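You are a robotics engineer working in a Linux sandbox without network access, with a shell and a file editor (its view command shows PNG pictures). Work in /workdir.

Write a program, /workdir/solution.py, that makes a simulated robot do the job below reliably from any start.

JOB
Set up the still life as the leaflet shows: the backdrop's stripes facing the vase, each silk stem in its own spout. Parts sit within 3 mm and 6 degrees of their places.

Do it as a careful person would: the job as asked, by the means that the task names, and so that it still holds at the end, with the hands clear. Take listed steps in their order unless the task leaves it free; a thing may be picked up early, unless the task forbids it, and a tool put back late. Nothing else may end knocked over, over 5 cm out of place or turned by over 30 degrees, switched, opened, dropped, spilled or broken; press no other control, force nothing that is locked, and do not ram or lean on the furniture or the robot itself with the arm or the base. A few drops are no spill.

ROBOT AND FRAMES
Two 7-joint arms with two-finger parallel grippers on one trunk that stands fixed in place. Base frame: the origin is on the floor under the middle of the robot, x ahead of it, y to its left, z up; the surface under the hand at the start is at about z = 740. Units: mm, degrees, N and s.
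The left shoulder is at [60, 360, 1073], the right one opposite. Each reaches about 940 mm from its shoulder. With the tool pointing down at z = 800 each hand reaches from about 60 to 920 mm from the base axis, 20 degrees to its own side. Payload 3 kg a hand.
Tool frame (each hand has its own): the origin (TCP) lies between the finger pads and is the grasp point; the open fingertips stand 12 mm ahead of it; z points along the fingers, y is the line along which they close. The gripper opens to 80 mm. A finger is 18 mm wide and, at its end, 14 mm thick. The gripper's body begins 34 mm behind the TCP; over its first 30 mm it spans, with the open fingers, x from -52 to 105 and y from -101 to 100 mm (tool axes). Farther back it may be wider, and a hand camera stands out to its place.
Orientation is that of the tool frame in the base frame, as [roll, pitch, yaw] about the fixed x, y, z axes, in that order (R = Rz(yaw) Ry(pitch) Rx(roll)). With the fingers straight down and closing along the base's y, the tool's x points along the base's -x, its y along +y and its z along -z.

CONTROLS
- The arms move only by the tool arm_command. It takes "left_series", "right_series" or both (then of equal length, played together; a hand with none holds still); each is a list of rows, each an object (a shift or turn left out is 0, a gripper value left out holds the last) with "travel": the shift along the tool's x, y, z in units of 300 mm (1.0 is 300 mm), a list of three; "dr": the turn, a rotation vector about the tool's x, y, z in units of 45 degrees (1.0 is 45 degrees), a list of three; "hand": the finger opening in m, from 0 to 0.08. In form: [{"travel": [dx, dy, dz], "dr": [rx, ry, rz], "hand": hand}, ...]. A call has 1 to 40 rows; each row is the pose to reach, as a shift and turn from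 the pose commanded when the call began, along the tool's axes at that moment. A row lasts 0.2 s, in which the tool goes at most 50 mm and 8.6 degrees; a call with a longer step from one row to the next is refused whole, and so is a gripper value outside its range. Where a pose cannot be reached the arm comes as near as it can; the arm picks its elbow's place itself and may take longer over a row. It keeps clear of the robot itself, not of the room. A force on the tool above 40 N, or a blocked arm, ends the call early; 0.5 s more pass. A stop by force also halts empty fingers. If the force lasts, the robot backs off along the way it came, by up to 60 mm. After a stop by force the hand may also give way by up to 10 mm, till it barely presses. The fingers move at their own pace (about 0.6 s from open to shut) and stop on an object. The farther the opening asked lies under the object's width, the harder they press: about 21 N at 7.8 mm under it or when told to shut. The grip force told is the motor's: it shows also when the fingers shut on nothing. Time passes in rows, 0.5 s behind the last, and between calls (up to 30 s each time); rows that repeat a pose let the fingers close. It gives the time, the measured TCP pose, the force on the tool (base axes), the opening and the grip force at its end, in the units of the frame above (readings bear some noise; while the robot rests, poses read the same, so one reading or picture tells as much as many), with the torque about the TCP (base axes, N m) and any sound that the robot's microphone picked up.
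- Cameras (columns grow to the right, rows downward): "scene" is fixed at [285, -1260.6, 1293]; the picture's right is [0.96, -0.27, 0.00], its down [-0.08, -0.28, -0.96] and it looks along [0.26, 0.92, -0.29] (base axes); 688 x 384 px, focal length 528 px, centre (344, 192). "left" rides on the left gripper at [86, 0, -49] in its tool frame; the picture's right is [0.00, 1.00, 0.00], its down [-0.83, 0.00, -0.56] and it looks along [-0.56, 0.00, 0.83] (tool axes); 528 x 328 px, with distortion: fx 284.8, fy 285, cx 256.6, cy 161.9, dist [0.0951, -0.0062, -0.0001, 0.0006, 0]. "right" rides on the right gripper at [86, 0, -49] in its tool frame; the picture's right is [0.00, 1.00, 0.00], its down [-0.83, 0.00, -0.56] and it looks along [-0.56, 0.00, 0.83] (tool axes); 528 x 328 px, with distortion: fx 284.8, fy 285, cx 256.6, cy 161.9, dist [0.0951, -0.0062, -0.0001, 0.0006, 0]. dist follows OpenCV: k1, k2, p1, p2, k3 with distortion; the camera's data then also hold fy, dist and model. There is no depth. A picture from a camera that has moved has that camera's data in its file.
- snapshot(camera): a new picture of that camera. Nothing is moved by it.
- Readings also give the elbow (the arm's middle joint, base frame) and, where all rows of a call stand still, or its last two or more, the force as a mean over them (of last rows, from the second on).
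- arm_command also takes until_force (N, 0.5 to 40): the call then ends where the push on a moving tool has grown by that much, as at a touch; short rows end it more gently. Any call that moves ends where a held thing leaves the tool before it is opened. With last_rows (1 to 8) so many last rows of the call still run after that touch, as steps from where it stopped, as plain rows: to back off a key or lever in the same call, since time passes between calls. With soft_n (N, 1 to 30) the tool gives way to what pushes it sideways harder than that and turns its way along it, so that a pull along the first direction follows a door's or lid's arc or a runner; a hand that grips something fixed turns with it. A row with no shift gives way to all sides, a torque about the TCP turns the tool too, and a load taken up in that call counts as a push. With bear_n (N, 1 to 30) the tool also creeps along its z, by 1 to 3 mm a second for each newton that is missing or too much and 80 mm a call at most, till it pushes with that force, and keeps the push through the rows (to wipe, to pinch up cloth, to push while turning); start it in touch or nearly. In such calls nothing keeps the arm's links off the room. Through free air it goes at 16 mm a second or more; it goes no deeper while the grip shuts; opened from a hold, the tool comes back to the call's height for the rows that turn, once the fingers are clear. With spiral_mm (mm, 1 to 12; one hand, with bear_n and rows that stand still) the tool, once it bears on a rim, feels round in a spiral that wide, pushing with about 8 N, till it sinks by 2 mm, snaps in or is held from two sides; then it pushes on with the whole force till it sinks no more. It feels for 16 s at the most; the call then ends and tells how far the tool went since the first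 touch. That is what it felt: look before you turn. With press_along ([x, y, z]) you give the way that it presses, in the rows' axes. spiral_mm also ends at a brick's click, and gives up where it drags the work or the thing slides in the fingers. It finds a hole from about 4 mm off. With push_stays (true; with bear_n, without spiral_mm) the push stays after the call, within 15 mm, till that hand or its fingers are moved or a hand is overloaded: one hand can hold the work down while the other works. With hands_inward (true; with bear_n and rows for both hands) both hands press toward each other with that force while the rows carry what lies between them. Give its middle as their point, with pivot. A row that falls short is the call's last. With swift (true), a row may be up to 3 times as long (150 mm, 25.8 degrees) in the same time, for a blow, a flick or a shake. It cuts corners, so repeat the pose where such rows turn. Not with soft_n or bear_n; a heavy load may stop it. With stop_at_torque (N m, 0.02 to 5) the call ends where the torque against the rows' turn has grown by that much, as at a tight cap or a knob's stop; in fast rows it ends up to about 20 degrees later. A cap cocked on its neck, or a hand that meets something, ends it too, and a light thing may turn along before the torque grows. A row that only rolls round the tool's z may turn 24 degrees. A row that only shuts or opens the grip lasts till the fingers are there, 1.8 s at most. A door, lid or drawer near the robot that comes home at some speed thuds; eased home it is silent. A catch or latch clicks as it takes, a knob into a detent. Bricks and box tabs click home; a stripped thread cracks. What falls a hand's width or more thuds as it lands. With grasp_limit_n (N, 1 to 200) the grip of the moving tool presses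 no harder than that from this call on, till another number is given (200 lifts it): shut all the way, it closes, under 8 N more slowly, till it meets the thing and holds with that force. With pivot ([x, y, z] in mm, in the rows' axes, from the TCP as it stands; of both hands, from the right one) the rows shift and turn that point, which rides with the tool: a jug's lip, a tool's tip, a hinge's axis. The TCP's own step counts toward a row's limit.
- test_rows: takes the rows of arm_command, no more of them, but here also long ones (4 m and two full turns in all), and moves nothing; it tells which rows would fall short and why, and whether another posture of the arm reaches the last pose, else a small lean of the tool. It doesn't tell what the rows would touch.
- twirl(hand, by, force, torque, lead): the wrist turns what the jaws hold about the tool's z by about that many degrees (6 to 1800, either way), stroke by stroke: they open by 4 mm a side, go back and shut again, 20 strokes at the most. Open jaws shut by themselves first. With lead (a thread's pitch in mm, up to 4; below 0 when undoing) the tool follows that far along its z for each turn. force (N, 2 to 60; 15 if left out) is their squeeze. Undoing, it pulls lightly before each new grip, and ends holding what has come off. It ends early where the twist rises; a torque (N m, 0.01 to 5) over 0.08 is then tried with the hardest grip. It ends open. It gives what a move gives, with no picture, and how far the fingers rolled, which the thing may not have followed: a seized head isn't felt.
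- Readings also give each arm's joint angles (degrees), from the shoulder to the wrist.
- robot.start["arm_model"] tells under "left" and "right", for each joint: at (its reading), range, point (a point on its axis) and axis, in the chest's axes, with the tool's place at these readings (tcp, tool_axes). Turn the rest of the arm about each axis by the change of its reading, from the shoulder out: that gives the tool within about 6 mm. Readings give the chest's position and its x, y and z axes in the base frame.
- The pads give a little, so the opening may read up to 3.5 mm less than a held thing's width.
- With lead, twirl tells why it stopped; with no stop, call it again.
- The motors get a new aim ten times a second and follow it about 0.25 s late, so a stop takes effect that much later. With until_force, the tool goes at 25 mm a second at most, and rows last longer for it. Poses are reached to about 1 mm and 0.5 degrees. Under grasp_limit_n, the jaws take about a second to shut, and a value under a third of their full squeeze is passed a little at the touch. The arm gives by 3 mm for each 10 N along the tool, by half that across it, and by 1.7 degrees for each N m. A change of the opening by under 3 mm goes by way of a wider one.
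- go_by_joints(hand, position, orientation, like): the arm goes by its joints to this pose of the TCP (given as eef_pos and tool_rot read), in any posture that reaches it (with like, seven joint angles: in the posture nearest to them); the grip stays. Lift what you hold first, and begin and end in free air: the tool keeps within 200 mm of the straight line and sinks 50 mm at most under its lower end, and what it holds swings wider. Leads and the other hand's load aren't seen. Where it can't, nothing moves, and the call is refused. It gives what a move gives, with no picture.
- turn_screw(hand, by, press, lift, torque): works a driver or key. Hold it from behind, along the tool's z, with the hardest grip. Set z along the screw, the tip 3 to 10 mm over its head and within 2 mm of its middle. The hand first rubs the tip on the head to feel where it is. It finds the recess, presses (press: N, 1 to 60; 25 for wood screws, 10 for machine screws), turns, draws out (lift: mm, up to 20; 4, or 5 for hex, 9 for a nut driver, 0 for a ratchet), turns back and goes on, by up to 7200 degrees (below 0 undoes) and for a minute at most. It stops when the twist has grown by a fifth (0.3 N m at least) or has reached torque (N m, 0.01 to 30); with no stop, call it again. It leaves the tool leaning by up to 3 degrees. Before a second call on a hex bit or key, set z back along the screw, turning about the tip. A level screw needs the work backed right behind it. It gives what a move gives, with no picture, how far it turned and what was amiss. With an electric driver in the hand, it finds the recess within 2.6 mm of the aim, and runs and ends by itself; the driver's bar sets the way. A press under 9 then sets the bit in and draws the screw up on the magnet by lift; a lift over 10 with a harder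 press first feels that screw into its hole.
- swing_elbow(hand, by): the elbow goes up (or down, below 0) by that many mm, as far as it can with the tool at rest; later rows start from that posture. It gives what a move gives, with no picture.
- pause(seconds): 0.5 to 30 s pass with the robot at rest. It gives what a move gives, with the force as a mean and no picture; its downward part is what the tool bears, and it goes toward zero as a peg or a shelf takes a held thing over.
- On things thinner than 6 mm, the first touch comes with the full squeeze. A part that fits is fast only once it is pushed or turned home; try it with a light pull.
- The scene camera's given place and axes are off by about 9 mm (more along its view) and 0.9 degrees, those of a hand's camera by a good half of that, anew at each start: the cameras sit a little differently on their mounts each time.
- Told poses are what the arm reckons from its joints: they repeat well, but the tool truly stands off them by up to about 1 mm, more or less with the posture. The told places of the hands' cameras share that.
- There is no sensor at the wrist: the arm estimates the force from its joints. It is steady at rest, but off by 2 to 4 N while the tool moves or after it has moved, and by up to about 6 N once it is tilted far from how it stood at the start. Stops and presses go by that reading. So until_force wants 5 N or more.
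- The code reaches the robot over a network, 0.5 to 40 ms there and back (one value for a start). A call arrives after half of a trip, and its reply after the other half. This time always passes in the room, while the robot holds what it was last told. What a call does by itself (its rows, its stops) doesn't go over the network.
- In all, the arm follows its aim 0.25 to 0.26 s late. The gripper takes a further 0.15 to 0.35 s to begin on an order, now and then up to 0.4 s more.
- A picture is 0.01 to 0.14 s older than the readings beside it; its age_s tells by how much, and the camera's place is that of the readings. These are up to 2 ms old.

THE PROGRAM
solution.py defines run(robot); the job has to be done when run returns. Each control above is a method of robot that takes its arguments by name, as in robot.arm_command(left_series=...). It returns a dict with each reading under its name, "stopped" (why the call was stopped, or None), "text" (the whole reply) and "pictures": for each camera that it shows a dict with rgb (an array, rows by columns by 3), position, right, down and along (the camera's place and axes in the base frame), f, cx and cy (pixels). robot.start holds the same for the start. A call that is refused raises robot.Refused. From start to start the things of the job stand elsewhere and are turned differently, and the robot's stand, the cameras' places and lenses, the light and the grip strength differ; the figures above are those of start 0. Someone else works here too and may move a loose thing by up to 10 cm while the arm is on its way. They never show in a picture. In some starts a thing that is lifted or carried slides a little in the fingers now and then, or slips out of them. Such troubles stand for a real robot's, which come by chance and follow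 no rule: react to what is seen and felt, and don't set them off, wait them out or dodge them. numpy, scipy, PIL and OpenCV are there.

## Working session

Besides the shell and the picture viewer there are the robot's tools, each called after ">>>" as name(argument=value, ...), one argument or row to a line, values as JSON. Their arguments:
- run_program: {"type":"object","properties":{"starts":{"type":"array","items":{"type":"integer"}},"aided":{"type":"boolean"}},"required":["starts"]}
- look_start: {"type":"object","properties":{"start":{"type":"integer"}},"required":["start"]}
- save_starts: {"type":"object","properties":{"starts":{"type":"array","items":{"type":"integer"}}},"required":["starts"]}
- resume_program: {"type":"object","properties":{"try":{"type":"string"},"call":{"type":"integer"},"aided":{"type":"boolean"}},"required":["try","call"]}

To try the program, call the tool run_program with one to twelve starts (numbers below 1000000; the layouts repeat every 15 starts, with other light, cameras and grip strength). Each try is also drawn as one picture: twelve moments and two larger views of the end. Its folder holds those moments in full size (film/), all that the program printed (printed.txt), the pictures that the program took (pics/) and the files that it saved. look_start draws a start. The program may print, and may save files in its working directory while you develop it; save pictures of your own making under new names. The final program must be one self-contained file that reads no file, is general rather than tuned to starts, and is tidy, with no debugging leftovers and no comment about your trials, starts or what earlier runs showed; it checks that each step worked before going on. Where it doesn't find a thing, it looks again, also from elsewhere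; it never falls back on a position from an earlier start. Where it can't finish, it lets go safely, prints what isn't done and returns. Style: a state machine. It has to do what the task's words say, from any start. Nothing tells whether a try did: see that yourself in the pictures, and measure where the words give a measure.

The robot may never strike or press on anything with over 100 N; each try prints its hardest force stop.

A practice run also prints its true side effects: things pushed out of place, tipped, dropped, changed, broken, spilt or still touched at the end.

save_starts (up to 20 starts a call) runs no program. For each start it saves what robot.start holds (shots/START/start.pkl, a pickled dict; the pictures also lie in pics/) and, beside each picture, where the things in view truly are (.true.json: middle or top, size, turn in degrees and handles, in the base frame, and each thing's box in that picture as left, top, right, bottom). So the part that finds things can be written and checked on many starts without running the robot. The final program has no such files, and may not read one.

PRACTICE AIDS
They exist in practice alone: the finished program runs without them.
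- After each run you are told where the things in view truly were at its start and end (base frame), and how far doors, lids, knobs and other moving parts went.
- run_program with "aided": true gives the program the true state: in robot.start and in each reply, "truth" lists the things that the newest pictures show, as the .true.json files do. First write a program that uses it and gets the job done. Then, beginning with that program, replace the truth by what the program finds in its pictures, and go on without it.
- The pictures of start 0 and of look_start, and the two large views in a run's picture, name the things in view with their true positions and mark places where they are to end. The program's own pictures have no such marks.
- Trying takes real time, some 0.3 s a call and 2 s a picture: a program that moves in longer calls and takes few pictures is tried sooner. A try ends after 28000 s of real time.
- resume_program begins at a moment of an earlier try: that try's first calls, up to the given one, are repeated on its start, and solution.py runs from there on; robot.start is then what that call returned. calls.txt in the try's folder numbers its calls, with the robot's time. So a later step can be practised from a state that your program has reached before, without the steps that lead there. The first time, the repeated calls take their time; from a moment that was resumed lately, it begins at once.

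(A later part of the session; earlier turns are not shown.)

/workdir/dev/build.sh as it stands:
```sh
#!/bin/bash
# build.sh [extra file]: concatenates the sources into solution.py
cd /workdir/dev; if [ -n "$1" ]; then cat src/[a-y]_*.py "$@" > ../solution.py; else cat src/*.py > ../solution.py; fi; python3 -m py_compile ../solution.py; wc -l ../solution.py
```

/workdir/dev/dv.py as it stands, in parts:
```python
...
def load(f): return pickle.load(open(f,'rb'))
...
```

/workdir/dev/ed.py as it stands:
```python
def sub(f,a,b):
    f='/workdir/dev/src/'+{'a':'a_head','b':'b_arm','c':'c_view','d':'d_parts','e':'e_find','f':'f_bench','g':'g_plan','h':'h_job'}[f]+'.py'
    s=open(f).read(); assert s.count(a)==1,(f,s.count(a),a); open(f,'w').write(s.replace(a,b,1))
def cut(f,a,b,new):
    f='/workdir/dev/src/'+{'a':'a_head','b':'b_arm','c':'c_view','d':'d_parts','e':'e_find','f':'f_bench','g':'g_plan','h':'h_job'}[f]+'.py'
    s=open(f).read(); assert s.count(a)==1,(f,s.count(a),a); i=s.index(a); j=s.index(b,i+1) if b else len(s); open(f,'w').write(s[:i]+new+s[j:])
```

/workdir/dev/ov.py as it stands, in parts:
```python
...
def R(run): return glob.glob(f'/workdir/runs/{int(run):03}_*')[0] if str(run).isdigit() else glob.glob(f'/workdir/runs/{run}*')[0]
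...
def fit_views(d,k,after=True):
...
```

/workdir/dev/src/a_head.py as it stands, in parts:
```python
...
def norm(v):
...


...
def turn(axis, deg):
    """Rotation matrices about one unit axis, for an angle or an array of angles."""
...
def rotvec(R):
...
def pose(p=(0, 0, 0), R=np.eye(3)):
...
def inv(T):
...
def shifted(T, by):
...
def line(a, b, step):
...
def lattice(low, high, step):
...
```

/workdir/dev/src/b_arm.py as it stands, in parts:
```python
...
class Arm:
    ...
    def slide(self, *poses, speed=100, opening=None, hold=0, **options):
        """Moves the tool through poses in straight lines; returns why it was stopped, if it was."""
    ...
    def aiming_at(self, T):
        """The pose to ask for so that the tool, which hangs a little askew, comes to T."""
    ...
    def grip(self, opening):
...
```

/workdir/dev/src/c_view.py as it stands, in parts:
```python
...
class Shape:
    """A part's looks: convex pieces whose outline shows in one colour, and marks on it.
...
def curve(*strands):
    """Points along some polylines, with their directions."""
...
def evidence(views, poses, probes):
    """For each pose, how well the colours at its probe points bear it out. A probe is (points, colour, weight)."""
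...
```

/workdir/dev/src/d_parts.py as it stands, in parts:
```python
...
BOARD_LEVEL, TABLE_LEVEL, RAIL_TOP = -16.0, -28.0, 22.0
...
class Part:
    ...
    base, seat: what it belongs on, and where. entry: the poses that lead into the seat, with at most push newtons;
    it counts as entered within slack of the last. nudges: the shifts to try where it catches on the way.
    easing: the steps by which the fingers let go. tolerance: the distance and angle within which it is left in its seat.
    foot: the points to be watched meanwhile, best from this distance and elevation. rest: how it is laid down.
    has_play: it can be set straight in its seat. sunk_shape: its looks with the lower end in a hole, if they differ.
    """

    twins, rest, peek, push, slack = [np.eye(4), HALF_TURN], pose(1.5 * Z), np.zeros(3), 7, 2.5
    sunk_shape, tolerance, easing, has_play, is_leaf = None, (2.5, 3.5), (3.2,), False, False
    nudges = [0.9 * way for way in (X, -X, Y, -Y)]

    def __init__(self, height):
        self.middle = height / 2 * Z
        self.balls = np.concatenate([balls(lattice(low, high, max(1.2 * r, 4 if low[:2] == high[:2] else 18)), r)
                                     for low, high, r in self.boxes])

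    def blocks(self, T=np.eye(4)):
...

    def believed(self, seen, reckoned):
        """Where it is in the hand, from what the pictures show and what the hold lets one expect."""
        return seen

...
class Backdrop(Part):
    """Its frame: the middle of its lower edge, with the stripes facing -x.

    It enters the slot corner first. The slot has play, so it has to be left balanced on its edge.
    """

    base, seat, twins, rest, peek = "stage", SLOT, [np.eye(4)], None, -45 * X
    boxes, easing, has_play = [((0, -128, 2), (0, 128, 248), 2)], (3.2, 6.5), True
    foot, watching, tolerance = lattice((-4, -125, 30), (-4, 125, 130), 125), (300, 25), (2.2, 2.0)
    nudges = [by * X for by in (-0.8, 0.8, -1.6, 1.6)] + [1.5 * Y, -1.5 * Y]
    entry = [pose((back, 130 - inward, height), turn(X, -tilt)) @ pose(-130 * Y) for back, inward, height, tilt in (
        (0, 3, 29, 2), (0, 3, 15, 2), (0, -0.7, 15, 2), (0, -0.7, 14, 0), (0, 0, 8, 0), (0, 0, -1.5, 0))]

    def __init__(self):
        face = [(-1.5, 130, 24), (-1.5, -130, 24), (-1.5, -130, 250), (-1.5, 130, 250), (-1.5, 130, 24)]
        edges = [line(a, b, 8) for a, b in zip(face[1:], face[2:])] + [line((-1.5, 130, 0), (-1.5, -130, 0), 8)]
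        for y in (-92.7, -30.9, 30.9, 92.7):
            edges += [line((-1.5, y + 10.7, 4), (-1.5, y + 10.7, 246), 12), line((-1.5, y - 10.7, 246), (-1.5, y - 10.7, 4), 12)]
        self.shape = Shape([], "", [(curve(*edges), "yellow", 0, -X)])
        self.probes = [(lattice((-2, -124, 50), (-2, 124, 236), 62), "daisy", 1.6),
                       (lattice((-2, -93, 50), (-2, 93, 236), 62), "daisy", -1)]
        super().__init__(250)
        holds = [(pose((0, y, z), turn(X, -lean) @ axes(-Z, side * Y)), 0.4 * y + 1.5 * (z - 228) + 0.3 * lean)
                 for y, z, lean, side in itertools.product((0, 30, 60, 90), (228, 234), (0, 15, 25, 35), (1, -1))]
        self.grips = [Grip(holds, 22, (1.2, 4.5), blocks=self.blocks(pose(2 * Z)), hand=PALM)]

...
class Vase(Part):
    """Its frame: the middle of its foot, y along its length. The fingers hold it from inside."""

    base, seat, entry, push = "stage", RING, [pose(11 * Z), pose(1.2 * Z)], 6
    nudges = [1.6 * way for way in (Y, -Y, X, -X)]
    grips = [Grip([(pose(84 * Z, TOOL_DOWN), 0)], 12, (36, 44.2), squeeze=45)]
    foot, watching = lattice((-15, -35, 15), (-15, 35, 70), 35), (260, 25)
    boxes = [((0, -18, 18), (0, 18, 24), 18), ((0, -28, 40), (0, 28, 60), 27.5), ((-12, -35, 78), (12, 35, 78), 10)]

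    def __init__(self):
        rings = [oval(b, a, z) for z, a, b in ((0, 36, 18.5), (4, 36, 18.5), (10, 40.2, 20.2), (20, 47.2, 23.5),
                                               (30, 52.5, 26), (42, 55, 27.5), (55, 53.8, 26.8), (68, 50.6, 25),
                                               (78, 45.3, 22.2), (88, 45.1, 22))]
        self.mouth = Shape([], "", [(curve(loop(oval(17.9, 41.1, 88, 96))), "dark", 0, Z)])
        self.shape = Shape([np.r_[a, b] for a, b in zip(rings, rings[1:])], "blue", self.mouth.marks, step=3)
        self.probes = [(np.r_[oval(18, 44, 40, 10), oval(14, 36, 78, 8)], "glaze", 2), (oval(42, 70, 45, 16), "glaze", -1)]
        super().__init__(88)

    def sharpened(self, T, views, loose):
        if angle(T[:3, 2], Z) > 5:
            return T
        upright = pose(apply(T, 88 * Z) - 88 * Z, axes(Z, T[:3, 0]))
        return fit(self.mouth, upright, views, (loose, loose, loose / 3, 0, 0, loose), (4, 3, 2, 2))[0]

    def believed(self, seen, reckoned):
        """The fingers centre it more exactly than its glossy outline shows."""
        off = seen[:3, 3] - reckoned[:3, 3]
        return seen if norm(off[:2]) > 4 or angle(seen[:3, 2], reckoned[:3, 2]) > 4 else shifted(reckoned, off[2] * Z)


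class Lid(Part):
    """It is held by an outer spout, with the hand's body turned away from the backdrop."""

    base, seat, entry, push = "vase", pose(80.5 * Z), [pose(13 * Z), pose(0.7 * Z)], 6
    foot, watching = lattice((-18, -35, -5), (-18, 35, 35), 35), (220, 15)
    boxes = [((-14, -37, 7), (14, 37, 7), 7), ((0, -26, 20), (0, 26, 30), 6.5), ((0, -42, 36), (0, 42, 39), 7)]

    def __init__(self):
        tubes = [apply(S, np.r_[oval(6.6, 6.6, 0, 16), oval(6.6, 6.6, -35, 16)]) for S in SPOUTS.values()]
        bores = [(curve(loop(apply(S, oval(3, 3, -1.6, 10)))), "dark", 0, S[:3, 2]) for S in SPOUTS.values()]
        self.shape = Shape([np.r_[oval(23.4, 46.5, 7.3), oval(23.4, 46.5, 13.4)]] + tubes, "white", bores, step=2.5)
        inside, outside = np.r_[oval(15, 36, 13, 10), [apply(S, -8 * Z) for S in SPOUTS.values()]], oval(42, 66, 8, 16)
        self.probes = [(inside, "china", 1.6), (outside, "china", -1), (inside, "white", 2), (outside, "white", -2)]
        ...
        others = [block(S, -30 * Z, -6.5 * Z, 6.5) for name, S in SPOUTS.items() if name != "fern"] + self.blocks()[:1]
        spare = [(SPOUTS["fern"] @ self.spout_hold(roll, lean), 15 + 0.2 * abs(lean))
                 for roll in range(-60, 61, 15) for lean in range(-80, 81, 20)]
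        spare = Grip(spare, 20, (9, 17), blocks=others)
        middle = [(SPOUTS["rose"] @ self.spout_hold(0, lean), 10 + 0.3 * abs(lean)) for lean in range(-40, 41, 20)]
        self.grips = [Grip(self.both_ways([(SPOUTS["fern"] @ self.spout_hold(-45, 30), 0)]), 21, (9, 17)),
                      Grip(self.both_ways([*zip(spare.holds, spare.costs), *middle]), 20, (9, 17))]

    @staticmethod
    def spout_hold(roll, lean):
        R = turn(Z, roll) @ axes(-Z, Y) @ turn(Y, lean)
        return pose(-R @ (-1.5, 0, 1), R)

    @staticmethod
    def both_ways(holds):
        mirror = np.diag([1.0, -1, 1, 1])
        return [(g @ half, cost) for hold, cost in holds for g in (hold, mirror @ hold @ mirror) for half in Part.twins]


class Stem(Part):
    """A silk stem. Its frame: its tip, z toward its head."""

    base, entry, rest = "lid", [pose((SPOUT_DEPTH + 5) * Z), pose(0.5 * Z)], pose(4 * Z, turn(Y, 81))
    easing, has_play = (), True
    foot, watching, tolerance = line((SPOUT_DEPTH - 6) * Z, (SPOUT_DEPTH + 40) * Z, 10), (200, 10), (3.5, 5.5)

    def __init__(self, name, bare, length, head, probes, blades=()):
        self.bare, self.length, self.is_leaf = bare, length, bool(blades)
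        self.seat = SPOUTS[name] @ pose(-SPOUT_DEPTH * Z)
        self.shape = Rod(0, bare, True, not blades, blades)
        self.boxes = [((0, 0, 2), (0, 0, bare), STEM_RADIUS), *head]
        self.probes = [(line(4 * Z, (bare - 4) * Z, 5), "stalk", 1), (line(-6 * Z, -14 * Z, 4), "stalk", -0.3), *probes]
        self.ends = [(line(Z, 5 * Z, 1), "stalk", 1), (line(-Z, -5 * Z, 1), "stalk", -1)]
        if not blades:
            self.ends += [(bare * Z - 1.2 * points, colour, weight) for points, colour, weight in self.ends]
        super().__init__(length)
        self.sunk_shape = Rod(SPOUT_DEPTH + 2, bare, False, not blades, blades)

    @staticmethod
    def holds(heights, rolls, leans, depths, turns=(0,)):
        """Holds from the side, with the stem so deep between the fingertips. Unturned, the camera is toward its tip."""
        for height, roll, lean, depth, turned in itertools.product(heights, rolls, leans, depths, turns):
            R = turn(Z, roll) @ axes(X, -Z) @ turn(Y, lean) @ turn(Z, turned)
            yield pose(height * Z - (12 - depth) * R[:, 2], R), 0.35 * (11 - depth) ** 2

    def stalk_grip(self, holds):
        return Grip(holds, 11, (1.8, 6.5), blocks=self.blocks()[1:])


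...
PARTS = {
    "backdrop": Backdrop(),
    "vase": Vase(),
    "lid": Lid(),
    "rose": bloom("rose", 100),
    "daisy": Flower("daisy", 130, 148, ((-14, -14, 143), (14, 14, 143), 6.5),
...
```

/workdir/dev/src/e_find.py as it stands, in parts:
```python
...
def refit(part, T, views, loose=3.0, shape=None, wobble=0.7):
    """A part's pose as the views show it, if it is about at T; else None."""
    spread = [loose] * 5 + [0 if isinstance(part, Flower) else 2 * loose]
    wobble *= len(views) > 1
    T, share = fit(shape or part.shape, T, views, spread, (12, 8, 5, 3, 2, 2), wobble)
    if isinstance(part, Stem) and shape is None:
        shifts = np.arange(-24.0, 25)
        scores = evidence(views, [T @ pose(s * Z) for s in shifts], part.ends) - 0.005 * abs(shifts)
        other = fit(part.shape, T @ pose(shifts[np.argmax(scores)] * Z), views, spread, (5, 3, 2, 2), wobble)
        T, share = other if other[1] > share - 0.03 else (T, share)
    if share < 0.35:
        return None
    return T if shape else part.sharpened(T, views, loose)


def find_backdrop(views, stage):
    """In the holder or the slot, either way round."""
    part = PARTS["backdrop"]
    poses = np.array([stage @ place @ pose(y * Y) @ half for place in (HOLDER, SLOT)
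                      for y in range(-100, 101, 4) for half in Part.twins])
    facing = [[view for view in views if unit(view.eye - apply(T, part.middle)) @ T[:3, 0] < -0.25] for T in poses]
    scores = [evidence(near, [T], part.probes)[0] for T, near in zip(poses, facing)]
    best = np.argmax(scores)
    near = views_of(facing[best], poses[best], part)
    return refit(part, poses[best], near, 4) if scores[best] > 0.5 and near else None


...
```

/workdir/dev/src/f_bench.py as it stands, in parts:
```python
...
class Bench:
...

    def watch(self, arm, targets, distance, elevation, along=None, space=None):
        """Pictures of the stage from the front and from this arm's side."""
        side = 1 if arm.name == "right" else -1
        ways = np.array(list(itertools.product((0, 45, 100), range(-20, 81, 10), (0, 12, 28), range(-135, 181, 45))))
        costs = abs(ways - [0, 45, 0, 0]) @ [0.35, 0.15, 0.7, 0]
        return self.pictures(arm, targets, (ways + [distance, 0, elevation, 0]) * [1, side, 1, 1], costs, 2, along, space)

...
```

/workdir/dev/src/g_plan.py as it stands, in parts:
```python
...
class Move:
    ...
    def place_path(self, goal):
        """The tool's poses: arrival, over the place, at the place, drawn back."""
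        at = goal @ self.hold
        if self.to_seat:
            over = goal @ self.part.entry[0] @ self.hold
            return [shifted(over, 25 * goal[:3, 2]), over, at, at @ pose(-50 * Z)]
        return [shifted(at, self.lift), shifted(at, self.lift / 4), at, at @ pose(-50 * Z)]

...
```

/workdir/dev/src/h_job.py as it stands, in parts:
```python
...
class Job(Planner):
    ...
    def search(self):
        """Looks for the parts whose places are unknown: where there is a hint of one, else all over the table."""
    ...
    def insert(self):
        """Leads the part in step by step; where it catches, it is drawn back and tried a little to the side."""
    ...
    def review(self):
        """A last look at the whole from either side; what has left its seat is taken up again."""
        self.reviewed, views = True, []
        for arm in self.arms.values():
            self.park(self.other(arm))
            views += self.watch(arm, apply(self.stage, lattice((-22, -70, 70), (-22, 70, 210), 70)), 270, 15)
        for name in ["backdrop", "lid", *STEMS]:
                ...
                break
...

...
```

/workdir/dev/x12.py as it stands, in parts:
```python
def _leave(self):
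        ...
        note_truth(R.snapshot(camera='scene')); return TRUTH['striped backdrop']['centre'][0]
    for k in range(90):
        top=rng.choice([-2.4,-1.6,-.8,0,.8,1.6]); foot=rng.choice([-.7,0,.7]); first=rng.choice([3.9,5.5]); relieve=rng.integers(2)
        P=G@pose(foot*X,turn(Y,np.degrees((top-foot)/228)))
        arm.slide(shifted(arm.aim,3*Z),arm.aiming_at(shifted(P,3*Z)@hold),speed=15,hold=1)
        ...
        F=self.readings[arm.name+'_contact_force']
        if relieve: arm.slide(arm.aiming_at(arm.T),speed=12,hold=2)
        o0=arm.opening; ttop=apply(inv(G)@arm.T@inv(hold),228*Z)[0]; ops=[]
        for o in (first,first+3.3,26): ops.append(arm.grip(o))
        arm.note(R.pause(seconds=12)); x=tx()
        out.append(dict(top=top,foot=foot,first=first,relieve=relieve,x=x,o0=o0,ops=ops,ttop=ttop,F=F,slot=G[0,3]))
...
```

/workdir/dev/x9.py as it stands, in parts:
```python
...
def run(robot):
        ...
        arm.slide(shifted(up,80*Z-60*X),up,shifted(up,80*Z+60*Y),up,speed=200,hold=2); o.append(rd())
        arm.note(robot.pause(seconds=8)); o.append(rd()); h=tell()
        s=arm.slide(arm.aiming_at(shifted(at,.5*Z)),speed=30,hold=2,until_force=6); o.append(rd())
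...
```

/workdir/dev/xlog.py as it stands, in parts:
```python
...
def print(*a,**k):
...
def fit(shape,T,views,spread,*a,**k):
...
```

```bash
cd /workdir/dev; python3 - <<'EOF'
import glob,re,collections
C=collections.Counter()
for f in sorted(glob.glob('/workdir/runs/02[78]_*/debug.txt')):
    st='';cur=''
    for l in open(f):
        if not l.startswith(' ') and not l.startswith('!!'):
            w=l.split(); st=w[0]
            if st=='fetch': cur=w[5]
        elif 'stopped in row' in l:
            n=re.search(r'rows(\d+)',l)[1]; r=re.search(r'row (\d+)',l)[1]
            C[st,cur if cur in('backdrop','vase','lid') else 'stem']+=1
            if st in('align','grasp','leave') or st=='insert' and cur not in('backdrop','vase','lid'): print(f[-13:-10],st,cur,f'{r}/{n}',re.search(r'F\[.*?\]',l)[0])
print(C)
EOF
./lg 028_start255 '^insert.*rose' 32 150 | grep -v view
```

```text
insert #276 t414 r515 cpu32 rose right seat c140 o11 hold[-8.2 0.6 71.7] z[0.98 -0. -0.18]
 . #277 cmd right rows23 op3.6 F[0.0, 1.1, 3.0] STOP row 22 (right hand): TOUCH 
 . #278 cmd right rows13 op3.6 F[-0.7, 1.7, 1.2] 
 . #279 cmd right rows22 op3.6 F[-1.5, 2.2, 4.2] STOP row 21 (right hand): TOUCH 
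 . #280 cmd right rows13 op3.6 F[-1.1, 1.3, 1.3] 
 . #281 cmd right rows22 op3.6 F[0.7, 1.1, 4.2] STOP row 21 (right hand): TOUCH 
 . #282 cmd right rows13 op3.6 F[0.1, -0.2, 1.5] 
 . MOVED five spout lid [-21.1 -1.4 102.6] 89.0 -> [-20.1 -0.4 102.6] 89.0 0
 . #283 cmd right rows22 op3.6 F[0.4, 0.4, 1.9] STOP row 22 (right hand): TOUCH 
 . MOVED five spout lid [-20.1 -0.4 102.6] 89.0 -> [-21.1 -1.4 102.6] 89.0 0
 . #284 cmd right rows13 op3.6 F[0.4, -0.5, 1.5] 
 . #285 cmd right rows22 op3.6 F[0.0, -1.4, 3.6] STOP row 21 (right hand): TOUCH 
!! insert: the rose does not go in
recover #285 t451 r572 cpu33 
 . #286 cmd right rows11 op3.6 F[0.1, -0.5, 1.8] 
carry #286 t454 r576 cpu33 rose right seat c140 o11 hold[-8.2 0.6 71.7] z[0.98 -0. -0.18]
 . #288 swing right to [-22. -1. 220.] err0 extra+0.1 op3.6 
align #288 t459 r581 cpu33 
 . fit#66 lid v[66, 67, 68] sh0.82 met[128, 182, 0] d[-0.1 0.1 0.] r[0. -0. -0.2] [-22.3 -1.4 80.5] z[0. 0. 1.] y[0.01 1. -0.]
 . fit#67 rose v[66, 67] sh0.64 met[50, 46] d[0.3 0.4 -0.6] r[0.1 0. -0.] [-22.1 -1.3 156.1] z[-0. -0. 1.] y[-0.1 1. 0.]
 . fit#68 rose v[66, 67] sh0.60 met[40, 50] d[-0. -0. 0.8] r[0.5 0.9 0.] [-22.1 -1.4 153.9] z[0.02 -0.01 1.] y[-0.1 1. 0.01]
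 . #299 cmd right rows10 op3.6 F[-0.8, 3.1, 2.3] 
 . fit#69 lid v[69, 70] sh0.82 met[179, 22] d[-0. 0. -0.] r[0. -0. -0.] [-22.3 -1.4 80.5] z[0. 0. 1.] y[0.01 1. -0.]
 . fit#70 rose v[69, 66] sh0.68 met[44, 50] d[0.1 -0.1 0.2] r[0.1 0.1 0.] [-22. -1.4 131.8] z[0. -0.01 1.] y[-0.1 1. 0.01]
 . fit#71 rose v[69, 66] sh0.58 met[43, 40] d[-0.3 0.1 -0.] r[0.7 1.6 0.] [-22.4 -1.3 129.8] z[0.03 -0.02 1.] y[-0.1 1. 0.02]
insert #301 t473 r600 cpu34 rose right seat c140 o11 hold[-8.7 0.6 72.] z[0.99 -0. -0.17]
 . #302 cmd right rows22 op3.6 F[-1.4, 1.3, 1.7] STOP row 22 (right hand): TOUCH Traceback (most recent call last):
  File "<stdin>", line 7, in <module>
IndexError: list index out of range
```

```bash
cd /workdir/dev; ./lg 029_start257 '^align #85' 14 170 | grep 'view\|stage';  python3 ov.py 029_start257 1.4 0 2 26 34 2>&1 | tail -1
```

```text
 . view 23 right az30 el26 eye [-181. -139. 204.]
 . view 24 right az80 el26 eye [1. -310. 223.]
 . view 25 left az-90 el29 eye [60. 163. 291.]
 . fit#23 stage v[23, 24, 25] sh0.69 met[222, 213, 125] d[-0. -0. -0.] r[0. -0. -0.] [-0. -0. -0.] z[-0. -0. 1.] y[0. 1. 0.]
 . view 26 right az80 el26 eye [1. -310. 223.]
 . view 27 left az-90 el28 eye [61. 164. 267.]
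 . fit#25 stage v[26, 27] sh0.60 met[191, 118] d[-0. 0. -0.] r[0. -0. -0.] [-0. 0. -0.] z[-0. -0. 1.] y[0. 1. 0.]
 . view 28 right az80 el26 eye [1. -310. 223.]
 . view 29 left az-91 el28 eye [61. 164. 265.]
```

View /tmp/o.png

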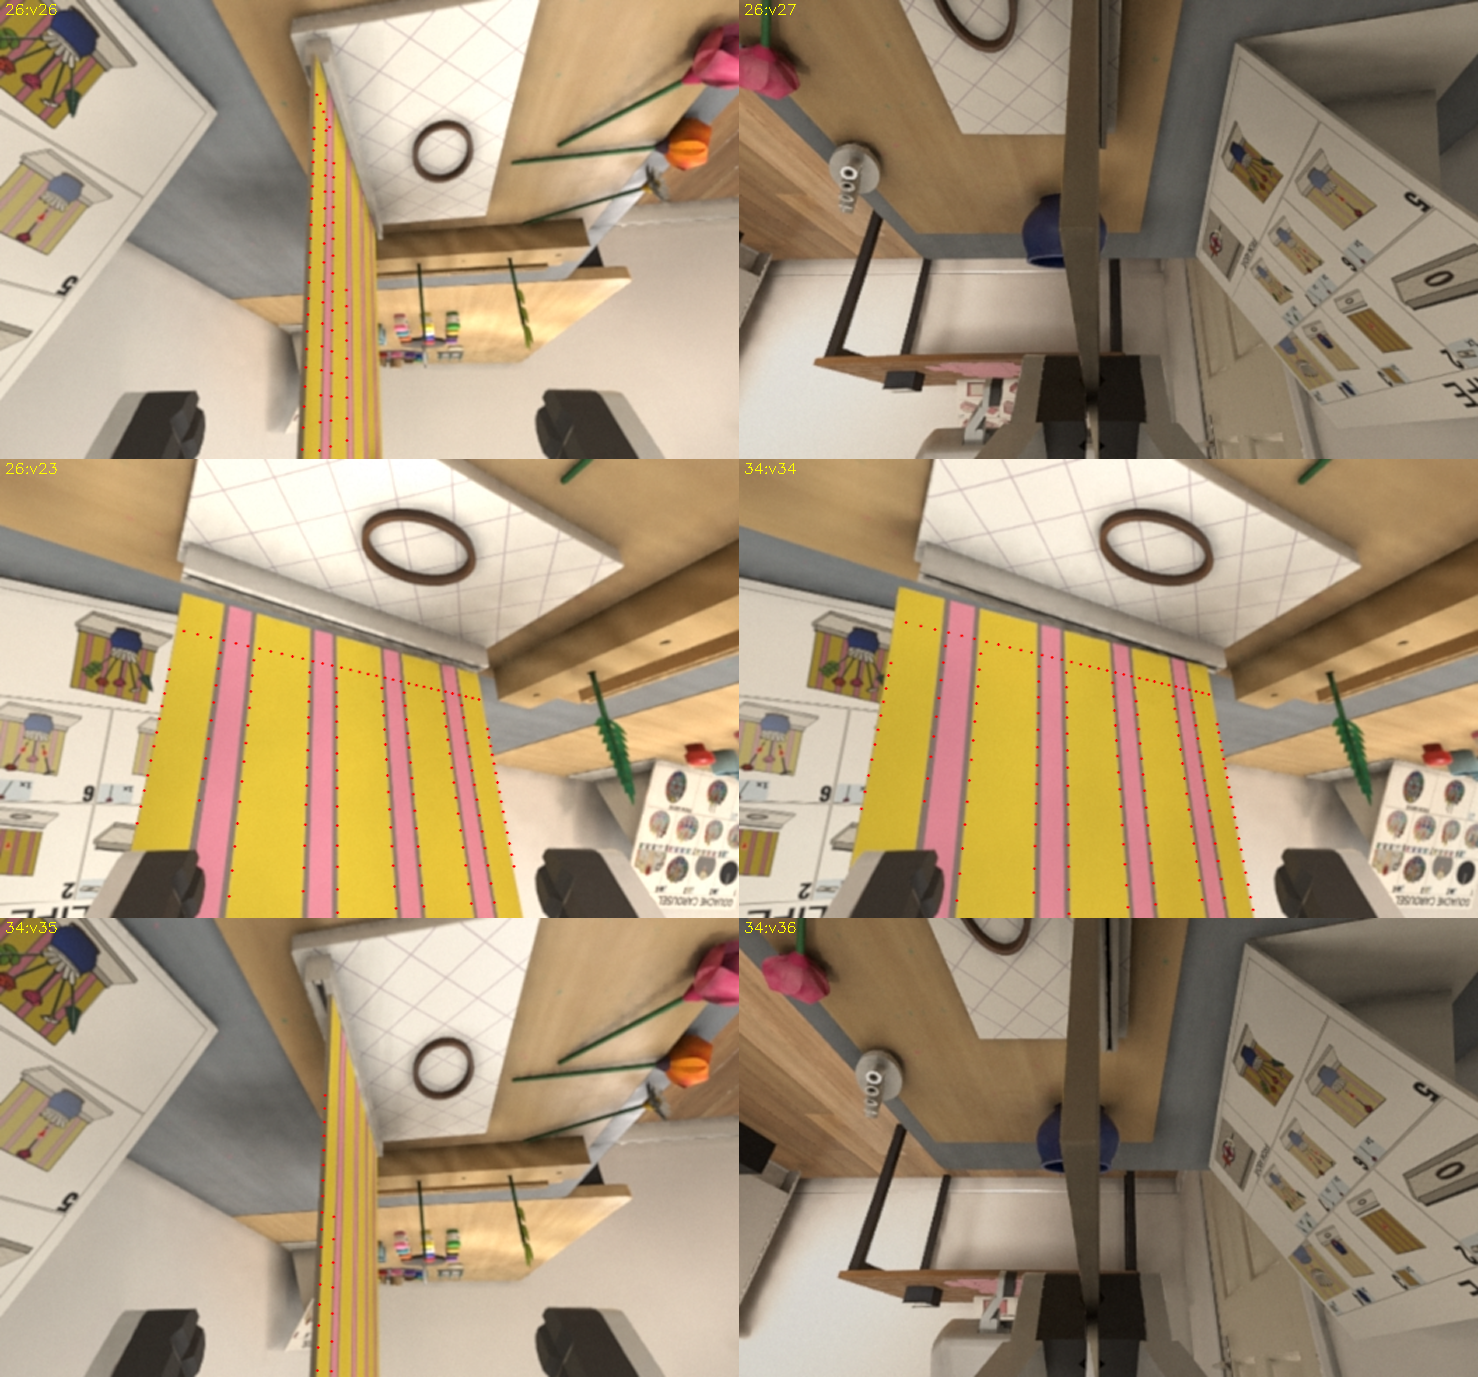

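```bash
cd /workdir/dev; python3 - <<'EOF'
import glob,re,numpy as np,collections
np.set_printoptions(precision=1,suppress=True)
n=0;C=collections.Counter()
for f in sorted(glob.glob('/workdir/runs/0[12]*/debug.txt')):
    last=None; st='';cur=''; fresh=False
    for l in open(f):
        m=re.match(r'(carry|insert) .*cpu\d+ (\w+) .*hold\[(.*?)\] z\[(.*?)\]',l)
        if l.startswith('grasp'): last=None
        if m:
            h=np.array(m[3].split(),float); z=np.array(m[4].split(),float)
            if last is None: last=(h,z)
            elif m[1]=='insert' or True:
                d=h-last[0]; a=np.degrees(np.arccos(min(1,z@last[1]/np.linalg.norm(z)/np.linalg.norm(last[1])))); n+=1
                if np.linalg.norm(d)>4 or a>5: print(f[14:27],m[2],m[1],last[0],'d',d,round(a)); last=(h,z)
        if 'left the tool' in l and not l.startswith('!!'): print(f[14:27],'SLIP',l[:60].strip())
print(n)
EOF
grep -v 'fit#\|view' ../runs/029_start257/debug.txt | sed -n '/^inspect_part/,/^grasp/p' | head -8 | cut -c1-150; grep 'backdrop' ../runs/029_start257/debug.txt | head -8 | sed 's/  */ /g' | cut -c1-170; grep -c . ../runs/029_start257/calls.txt; sed -n 80,86p ../runs/029_start257/calls.txt | cut -c1-200
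```

```text
013_start15/d lid carry [ 0.8 45.6 42. ] d [-3.8 -2.6  1.2] 0
016_start211/ SLIP . #118 cmd right rows6 op0.0 F[0.7, 0.5, -0.9] M[-0.09, 0.
016_start211/ SLIP . #382 go_by_joints stopped (right hand): the held thing l
016_start211/ sprig carry [-1.1 -2.6 60.2] d [ 0.   0.6 -0.5] 7
016_start211/ sprig carry [-1.1 -2.  59.7] d [1.5 1.2 5.8] 4
016_start214/ SLIP . #269 cmd right rows6 op0.0 F[-0.6, 1.3, -0.9] M[-0.14, -
016_start214/ SLIP . #362 go_by_joints stopped (left hand): the held thing le
016_start223/ rose insert [-10.4  -0.1  74. ] d [-3.7  2.5  0.4] 3
016_start223/ poppy insert [-5.2 -0.5 72.9] d [-2.2 -0.5 -0.5] 7
016_start223/ sprig insert [-1.  -2.6 60.8] d [ 1.4 -0.6  0.8] 10
019_start225/ sprig insert [-0.8 -2.7 65.3] d [-1.   1.2 -1.8] 10
019_start226/ poppy insert [-5.1 -0.5 66.1] d [-4.6  1.5 -1.6] 2
019_start229/ sprig insert [-1.1 -2.7 65.2] d [-0.8  1.  -2.8] 12
019_start230/ rose insert [-4.7  0.2 73.8] d [-2.7  0.   0. ] 11
019_start230/ sprig insert [-1.2 -2.3 64.8] d [ 2.1 -2.2 -1.8] 7
019_start231/ sprig insert [-1.7 -1.4 61.3] d [ 1.3 -1.4 -2.6] 12
019_start232/ SLIP . #84 carry to [ 42. -87.  85.] stopped (left hand): the h
019_start232/ rose insert [-4.6 -0.1 66. ] d [-2.4  1.1 -1.3] 6
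019_start232/ sprig insert [-0.9 -2.7 65. ] d [ 0.   1.4 -2.1] 10
019_start233/ vase insert [ 0.3 -0.2 84. ] d [-2.5  3.6 -0.2] 0
019_start235/ sprig carry [-1.3 -2.9 65.3] d [-0.6  0.6 -1.7] 11
019_start236/ rose insert [-7.8  0.  73.3] d [-1.9 -2.8 -2.5] 1
019_start236/ sprig insert [-0.8 -1.9 65.4] d [-0.4 -0.5 -2.4] 11
019_start238/ daisy insert [-7.4 -0.1 73.3] d [-3.2 -2.7 -0.8] 0
027_start240/ rose insert [-8.8 -0.3 73.5] d [ 1.  -3.8  1.7] 1
027_start240/ poppy insert [-4.6 -0.  66.2] d [ 4.2 -4.  -4.8] 2
027_start241/ poppy insert [-5.3  0.3 72.8] d [ 0.7 -4.5 -0.1] 1
027_start242/ fern insert [-3.2 -0.2 66.3] d [ 0.   0.2 23.7] 3
027_start243/ daisy insert [-7.4  0.2 59.6] d [-0.7  0.4  5. ] 5
027_start243/ SLIP . #359 swing left to [151.  55. 277.] err24 extra-0.1 DETO
027_start243/ fern insert [-2.5  1.  66.1] d [-2.   3.4  5.3] 5
027_start243/ fern carry [-4.5  4.4 71.4] d [ 0.3  2.8 19.2] 5
027_start244/ rose insert [-8.8 -0.4 73.9] d [-1.1 -2.6  7.6] 2
027_start244/ SLIP . #324 swing left to [119. 628. 384.] err2 extra+0.6  op0.
027_start244/ poppy insert [-5.2  0.3 52. ] d [-3.9 -0.6 -2.4] 5
027_start244/ sprig insert [-1.  -2.8 65.4] d [-1.1 -1.9 -0.1] 5
027_start246/ fern insert [-1.2  2.1 65.2] d [-1.4  0.2 -1.5] 9
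027_start250/ daisy insert [-7.3  0.2 66.4] d [ 3.5 -0.6 -3.8] 3
027_start250/ poppy insert [-8.7 -0.4 73.8] d [-3.  -2.2 -2.9] 2
027_start250/ sprig carry [-1.9 -2.  60.7] d [-1.  -1.8 -1.4] 12
027_start250/ sprig insert [-2.9 -3.8 59.3] d [0.7 0.3 0.2] 10
027_start250/ sprig carry [-2.5  0.3 60.5] d [ 2.1 -0.3  4.2] 8
027_start252/ fern insert [-1.8  2.2 65.4] d [-3.1  4.1  2.7] 6
028_start256/ poppy insert [-5.4  0.2 59.1] d [-6.  -1.1 -1.3] 3
028_start256/ sprig insert [-0.9 -3.2 65.6] d [-2.8 -2.8 -1. ] 1
028_start257/ rose insert [-4.4 -0.4 72.7] d [-3.7 -1.3  1.6] 3
028_start257/ SLIP . #353 swing right to [  -2. -291.  207.] err20 extra+0.2
028_start257/ sprig insert [-1.  -2.5 65.2] d [-1.1 -1.6  3.6] 0
028_start263/ SLIP . #84 swing right to [ 125. -103.  115.] err38 extra+0.3 D
028_start265/ sprig insert [-1.6 -2.5 64.4] d [-1.7 -2.9  6. ] 6
029_start257/ backdrop carry [ -0.2  60.4 228.7] d [ 0.6  0.4 -4.2] 4
029_start257/ SLIP . #250 swing left to [ 47. 284. 222.] err4 extra+0.3  op0.
407
inspect_part #67 t89 r97 cpu10 backdrop left seat c99 o22 hold[  0.  60. 228.] z[ 0.   -0.42 -0.91]
fetch #74 t112 r114 cpu11 backdrop left seat c100 o22 hold[  0.  60. 228.] z[ 0.   -0.42 -0.91]
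  . #75 cmd left rows5 op21.9 F[1.5, 1.3, -0.1]   
grasp #78 t120 r120 cpu11 
inspect_part #149 t222 r258 cpu21 backdrop left seat c163 o22 hold[  0.  60. 228.] z[ 0.   -0.42 -0.91]
fetch #155 t232 r266 cpu22 backdrop left seat c165 o22 hold[  0.  60. 228.] z[ 0.   -0.42 -0.91]
  . #156 cmd left rows5 op21.6 F[1.2, 0.6, 0.7]   
grasp #159 t237 r270 cpu22 
 . place backdrop [-52.6 334.1 -14.8] z[-0. 0.04 1. ] y[-1. -0. -0.] [173.4 90.2]
 . true striped backdrop [-49.9 340.2 108.6] 0.0 2
inspect_part #67 t89 r97 cpu10 backdrop left seat c99 o22 hold[ 0. 60. 228.] z[ 0. -0.42 -0.91]
 . fit#21 backdrop v[20, 21] sh0.66 met[184, 159] d[-0. -2.6 -1. ] r[ 0.1 -0.2 -0. ] [-50. 334. -15.8] z[0. 0.04 1. ] y[-1. -0. 0.]
fetch #74 t112 r114 cpu11 backdrop left seat c100 o22 hold[ 0. 60. 228.] z[ 0. -0.42 -0.91]
 . fit#22 backdrop v[20, 21, 22] sh0.67 met[190, 159, 45] d[ 0.5 0.1 -0.2] r[-0. 0.1 -0.2] [-50.1 334.5 -16. ] z[-0. 0.04 1. ] y[-1. 0. -0.]
carry #82 t128 r127 cpu11 backdrop left seat c100 o22 hold[ 0.6 60.4 228.4] z[-0.01 -0.42 -0.91]
 . fit#24 backdrop v[23, 24, 25] sh0.70 met[93, 49, 0] d[-0.7 -0.3 0.2] r[-0. 0.2 0.2] [57.7 -2.5 58.6] z[0. 0.03 1. ] y[-0. 1. -0.03]
1267
80 124.4 s arm_command
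81 126.3 s arm_command
82 128.1 s arm_command
83 129.8 s go_by_joints
84 131.1 s go_by_joints
85 133.2 s go_by_joints
86 134.3 s pause
```

```bash
cd /workdir/dev; python3 ov.py 028_start255 3.5 370x520 4 70 71 2>&1 | tail -1;  ./lg 028_start255 '^align.*#2[56]' 16 150 | grep  'rose'
```

```text
 . fit#61 rose v[61, 62] sh0.62 met[45, 43] d[-0.3 -0.5 2.1] r[1.2 -0.5 -0.] [-22. -2.8 158.7] z[-0.01 -0.02 1.] y[-0.09 1. 0.02]
 . fit#62 rose v[61, 62] sh0.64 met[48, 43] d[0.2 -0.1 2.] r[0.2 -0. 0.] [-21.9 -2.9 158.7] z[-0.01 -0.02 1.] y[-0.09 1. 0.02]
 . fit#64 rose v[64, 61] sh0.68 met[48, 44] d[-0.7 0.3 0.3] r[-0.3 0.4 0.] [-23.3 -1. 131.8] z[0.01 0.01 1.] y[-0.1 1. -0.]
 . fit#65 rose v[64, 61] sh0.64 met[49, 38] d[-0.7 0.4 2.6] r[0.4 0.7 -0.] [-24. -0.7 131.4] z[0.03 0. 1.] y[-0.1 1. 0.]
insert #276 t414 r515 cpu32 rose right seat c140 o11 hold[-8.2 0.6 71.7] z[0.98 -0. -0.18]
```

View /tmp/o.png

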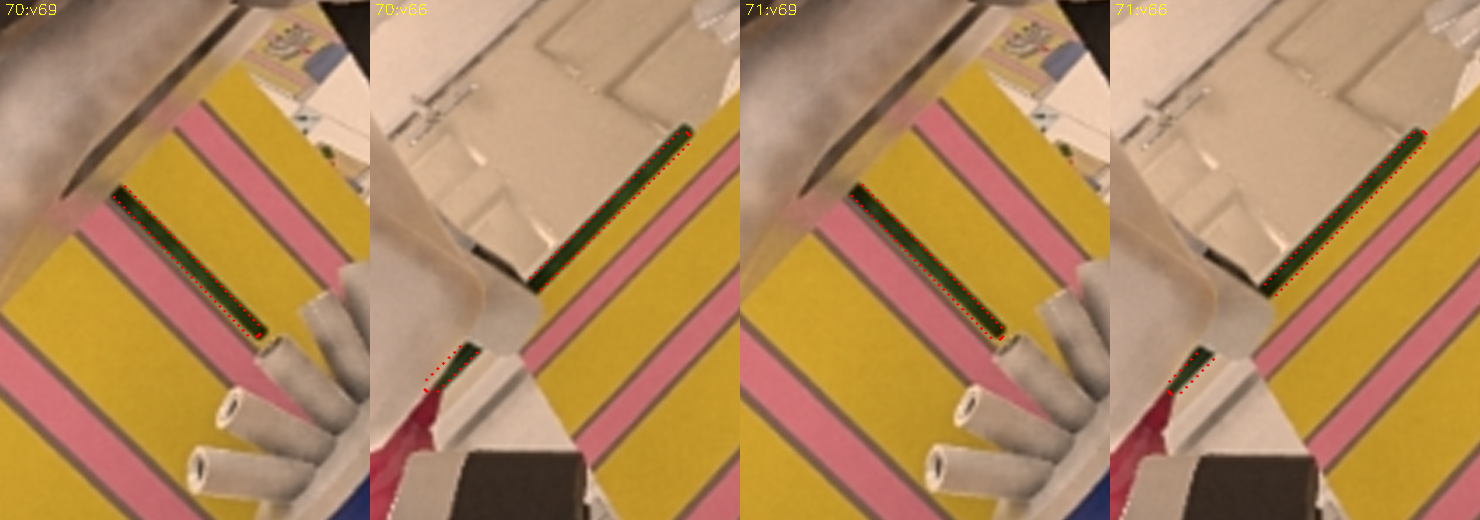

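```bash
cd /workdir/dev; cat > /tmp/e10.py <<'EOF'
import sys; sys.path.insert(0,'/workdir/dev')
from ed import *
cut('e','    if isinstance(part, Stem) and shape is None:','    if share < 0.35:','''    if part.ends and shape is None:
        shifts = np.arange(-1.0, 1.01, 1 / 32) * part.middle[2] / 3
        shift = shifts[np.argmax(evidence(views, [T @ pose(s * Z) for s in shifts], part.ends) - 0.12 * abs(shifts / shifts[0]))]
        other = fit(part.shape, T @ pose(shift * Z), views, spread, (5, 3, 2, 2), wobble)
        T, share = other if abs(shift) < 4 or other[1] > share - 0.08 else (T, share)
''')
sub('e','return refit(part, poses[best], near, 4) if','return refit(part, poses[best], near, 4, part.sunk_shape) if')
cut('d','''        face = [(-1.5, 130, 24)''','''        self.probes = [(lattice((-2, -124, 50)''','''        self.shape, self.sunk_shape = self.face(0), self.face(RAIL_TOP + 2)
        self.ends = [(lattice((-2, -124, low), (-2, 124, low + 2), 62), "daisy", weight)
                     for low, weight in ((1, 1), (-3, -1), (247, 1), (251, -1))]
''')
sub('d','''    def believed(self, seen, reckoned):
        """Across the card''','''    @staticmethod
    def face(low):
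        """The edges of the card and of its stripes, from this height on."""
        rim = [(-1.5, -130, low), (-1.5, -130, 250), (-1.5, 130, 250), (-1.5, 130, low)] + [(-1.5, -130, 0)] * (low == 0)
        edges = [line(a, b, 8) for a, b in zip(rim, rim[1:])]
        for y, side in itertools.product((-92.7, -30.9, 30.9, 92.7), (1, -1)):
            edges.append(line((-1.5, y + 10.7 * side, low + 4), (-1.5, y + 10.7 * side, 246), 12)[::side])
        return Shape([], "", [(curve(*edges), "yellow", 0, -X)])

    def believed(self, seen, reckoned):
        """Across the card''')
sub('d','''    sunk_shape, tolerance, easing, has_play, is_leaf = None, (2.5, 3.5), (3.2,), False, False''','''    sunk_shape, ends, hover, tolerance, easing, has_play, is_leaf = None, None, 25, (2.5, 3.5), (3.2,), False, False''')
sub('d','''    easing, has_play = (), True
''','''    easing, has_play, slack = (), True, 5
''')
sub('d','''(300, 25), (2.2, 2.0)''','''(300, 25, 60), (1.8, 2.0)''')
sub('d','''(260, 25)''','''(260, 25, 80)''')
sub('d','''(220, 15)''','''(220, 15, 80)''')
sub('d','''(200, 10), (3.5''','''(200, 10, 80), (3.5''')
sub('d','''    boxes, easing, has_play = [((0, -128, 2), (0, 128, 248), 2)], (3.2, 6.5), True''','''    boxes, hover, easing, has_play = [((0, -128, 2), (0, 128, 248), 2)], 40, (3.2, 6.5), True''')
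sub('g','shifted(over, 25 * goal[:3, 2])','shifted(over, self.part.hover * goal[:3, 2])')
sub('f','def watch(self, arm, targets, distance, elevation, along=None, space=None):','def watch(self, arm, targets, distance, elevation, widest, along=None, space=None):')
sub('f','range(-20, 81, 10)','range(-20, widest + 1, 10)')
sub('h','270, 15)','270, 15, 70)')
s=open('x12.py').read()
s=s.replace("range(90)","range(48)").replace("top=rng.choice([-2.4,-1.6,-.8,0,.8,1.6]); foot=rng.choice([-.7,0,.7]); first=rng.choice([3.9,5.5]); relieve=rng.integers(2)","top=[0,.4,.8,1.5][k%4]; foot=0; first=[5.5,3.3][k//4%2]; relieve=k//8%2; sg=[1,-1][k//16%2]")
s=s.replace("P=G@pose(foot*X,turn(Y,np.degrees((top-foot)/228)))","P=G")
s=s.replace("        if relieve: arm.slide(arm.aiming_at(arm.T),speed=12,hold=2)\n","        arm.slide(arm.aiming_at(shifted(G@pose(R=turn(Z,sg*top)),(0 if relieve else -1)*Z)@hold),speed=5,hold=2); F=self.readings[arm.name+'_wrist_torque']\n")
s=s.replace("for o in (first,first+3.3,26): ops.append(arm.grip(o))","for o in ((first,first+3.3,26) if first>4 else (26,)): ops.append(arm.grip(o))").replace("seconds=12","seconds=8")
open('x12.py','w').write(s)
EOF
python3 /tmp/e10.py; cat > t37.py <<'EOF'
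from ov import *
for run,k in (('029_start257',24),('029_start257',34),('029_start259',None),('029_start261',None),('029_start263',None)):
    d=R(run); F=load(d+'/fits.pkl')
    if k is None: k=next(i for i,f in enumerate(F['fits']) if f['name']=='backdrop' and f['state']=='align')
    f,vs=fit_views(d,k,False)
    T=refit(PARTS['backdrop'],f['T0'],vs,3,wobble=0); print((inv(f['T0'])@T)[:3,3],rotvec(inv(f['T0'])@T),(inv(f['T0'])@f['T'])[:3,3])
EOF
python3 t37.py; ./build.sh xlog.py x12.py
```

```text
[ -0.35   0.17 -26.05] [0.12 0.13 0.02] [-0.67 -0.3   0.21]
[ -5.91 -12.62 -24.58] [-2.48  1.13 -1.72] [-2.92 -8.95 -0.01]
[ 1.07 -0.53  0.22] [-0.01 -0.12  0.31] [ 1.03 -0.57  0.22]
[-0.82 -1.29 -1.7 ] [0.09 0.23 0.32] [-0.72 -1.19 -1.84]
[-0.79  1.12 -0.93] [ 0.18  0.24 -0.42] [-0.39  0.88 -1.15]
2288 ../solution.py
```

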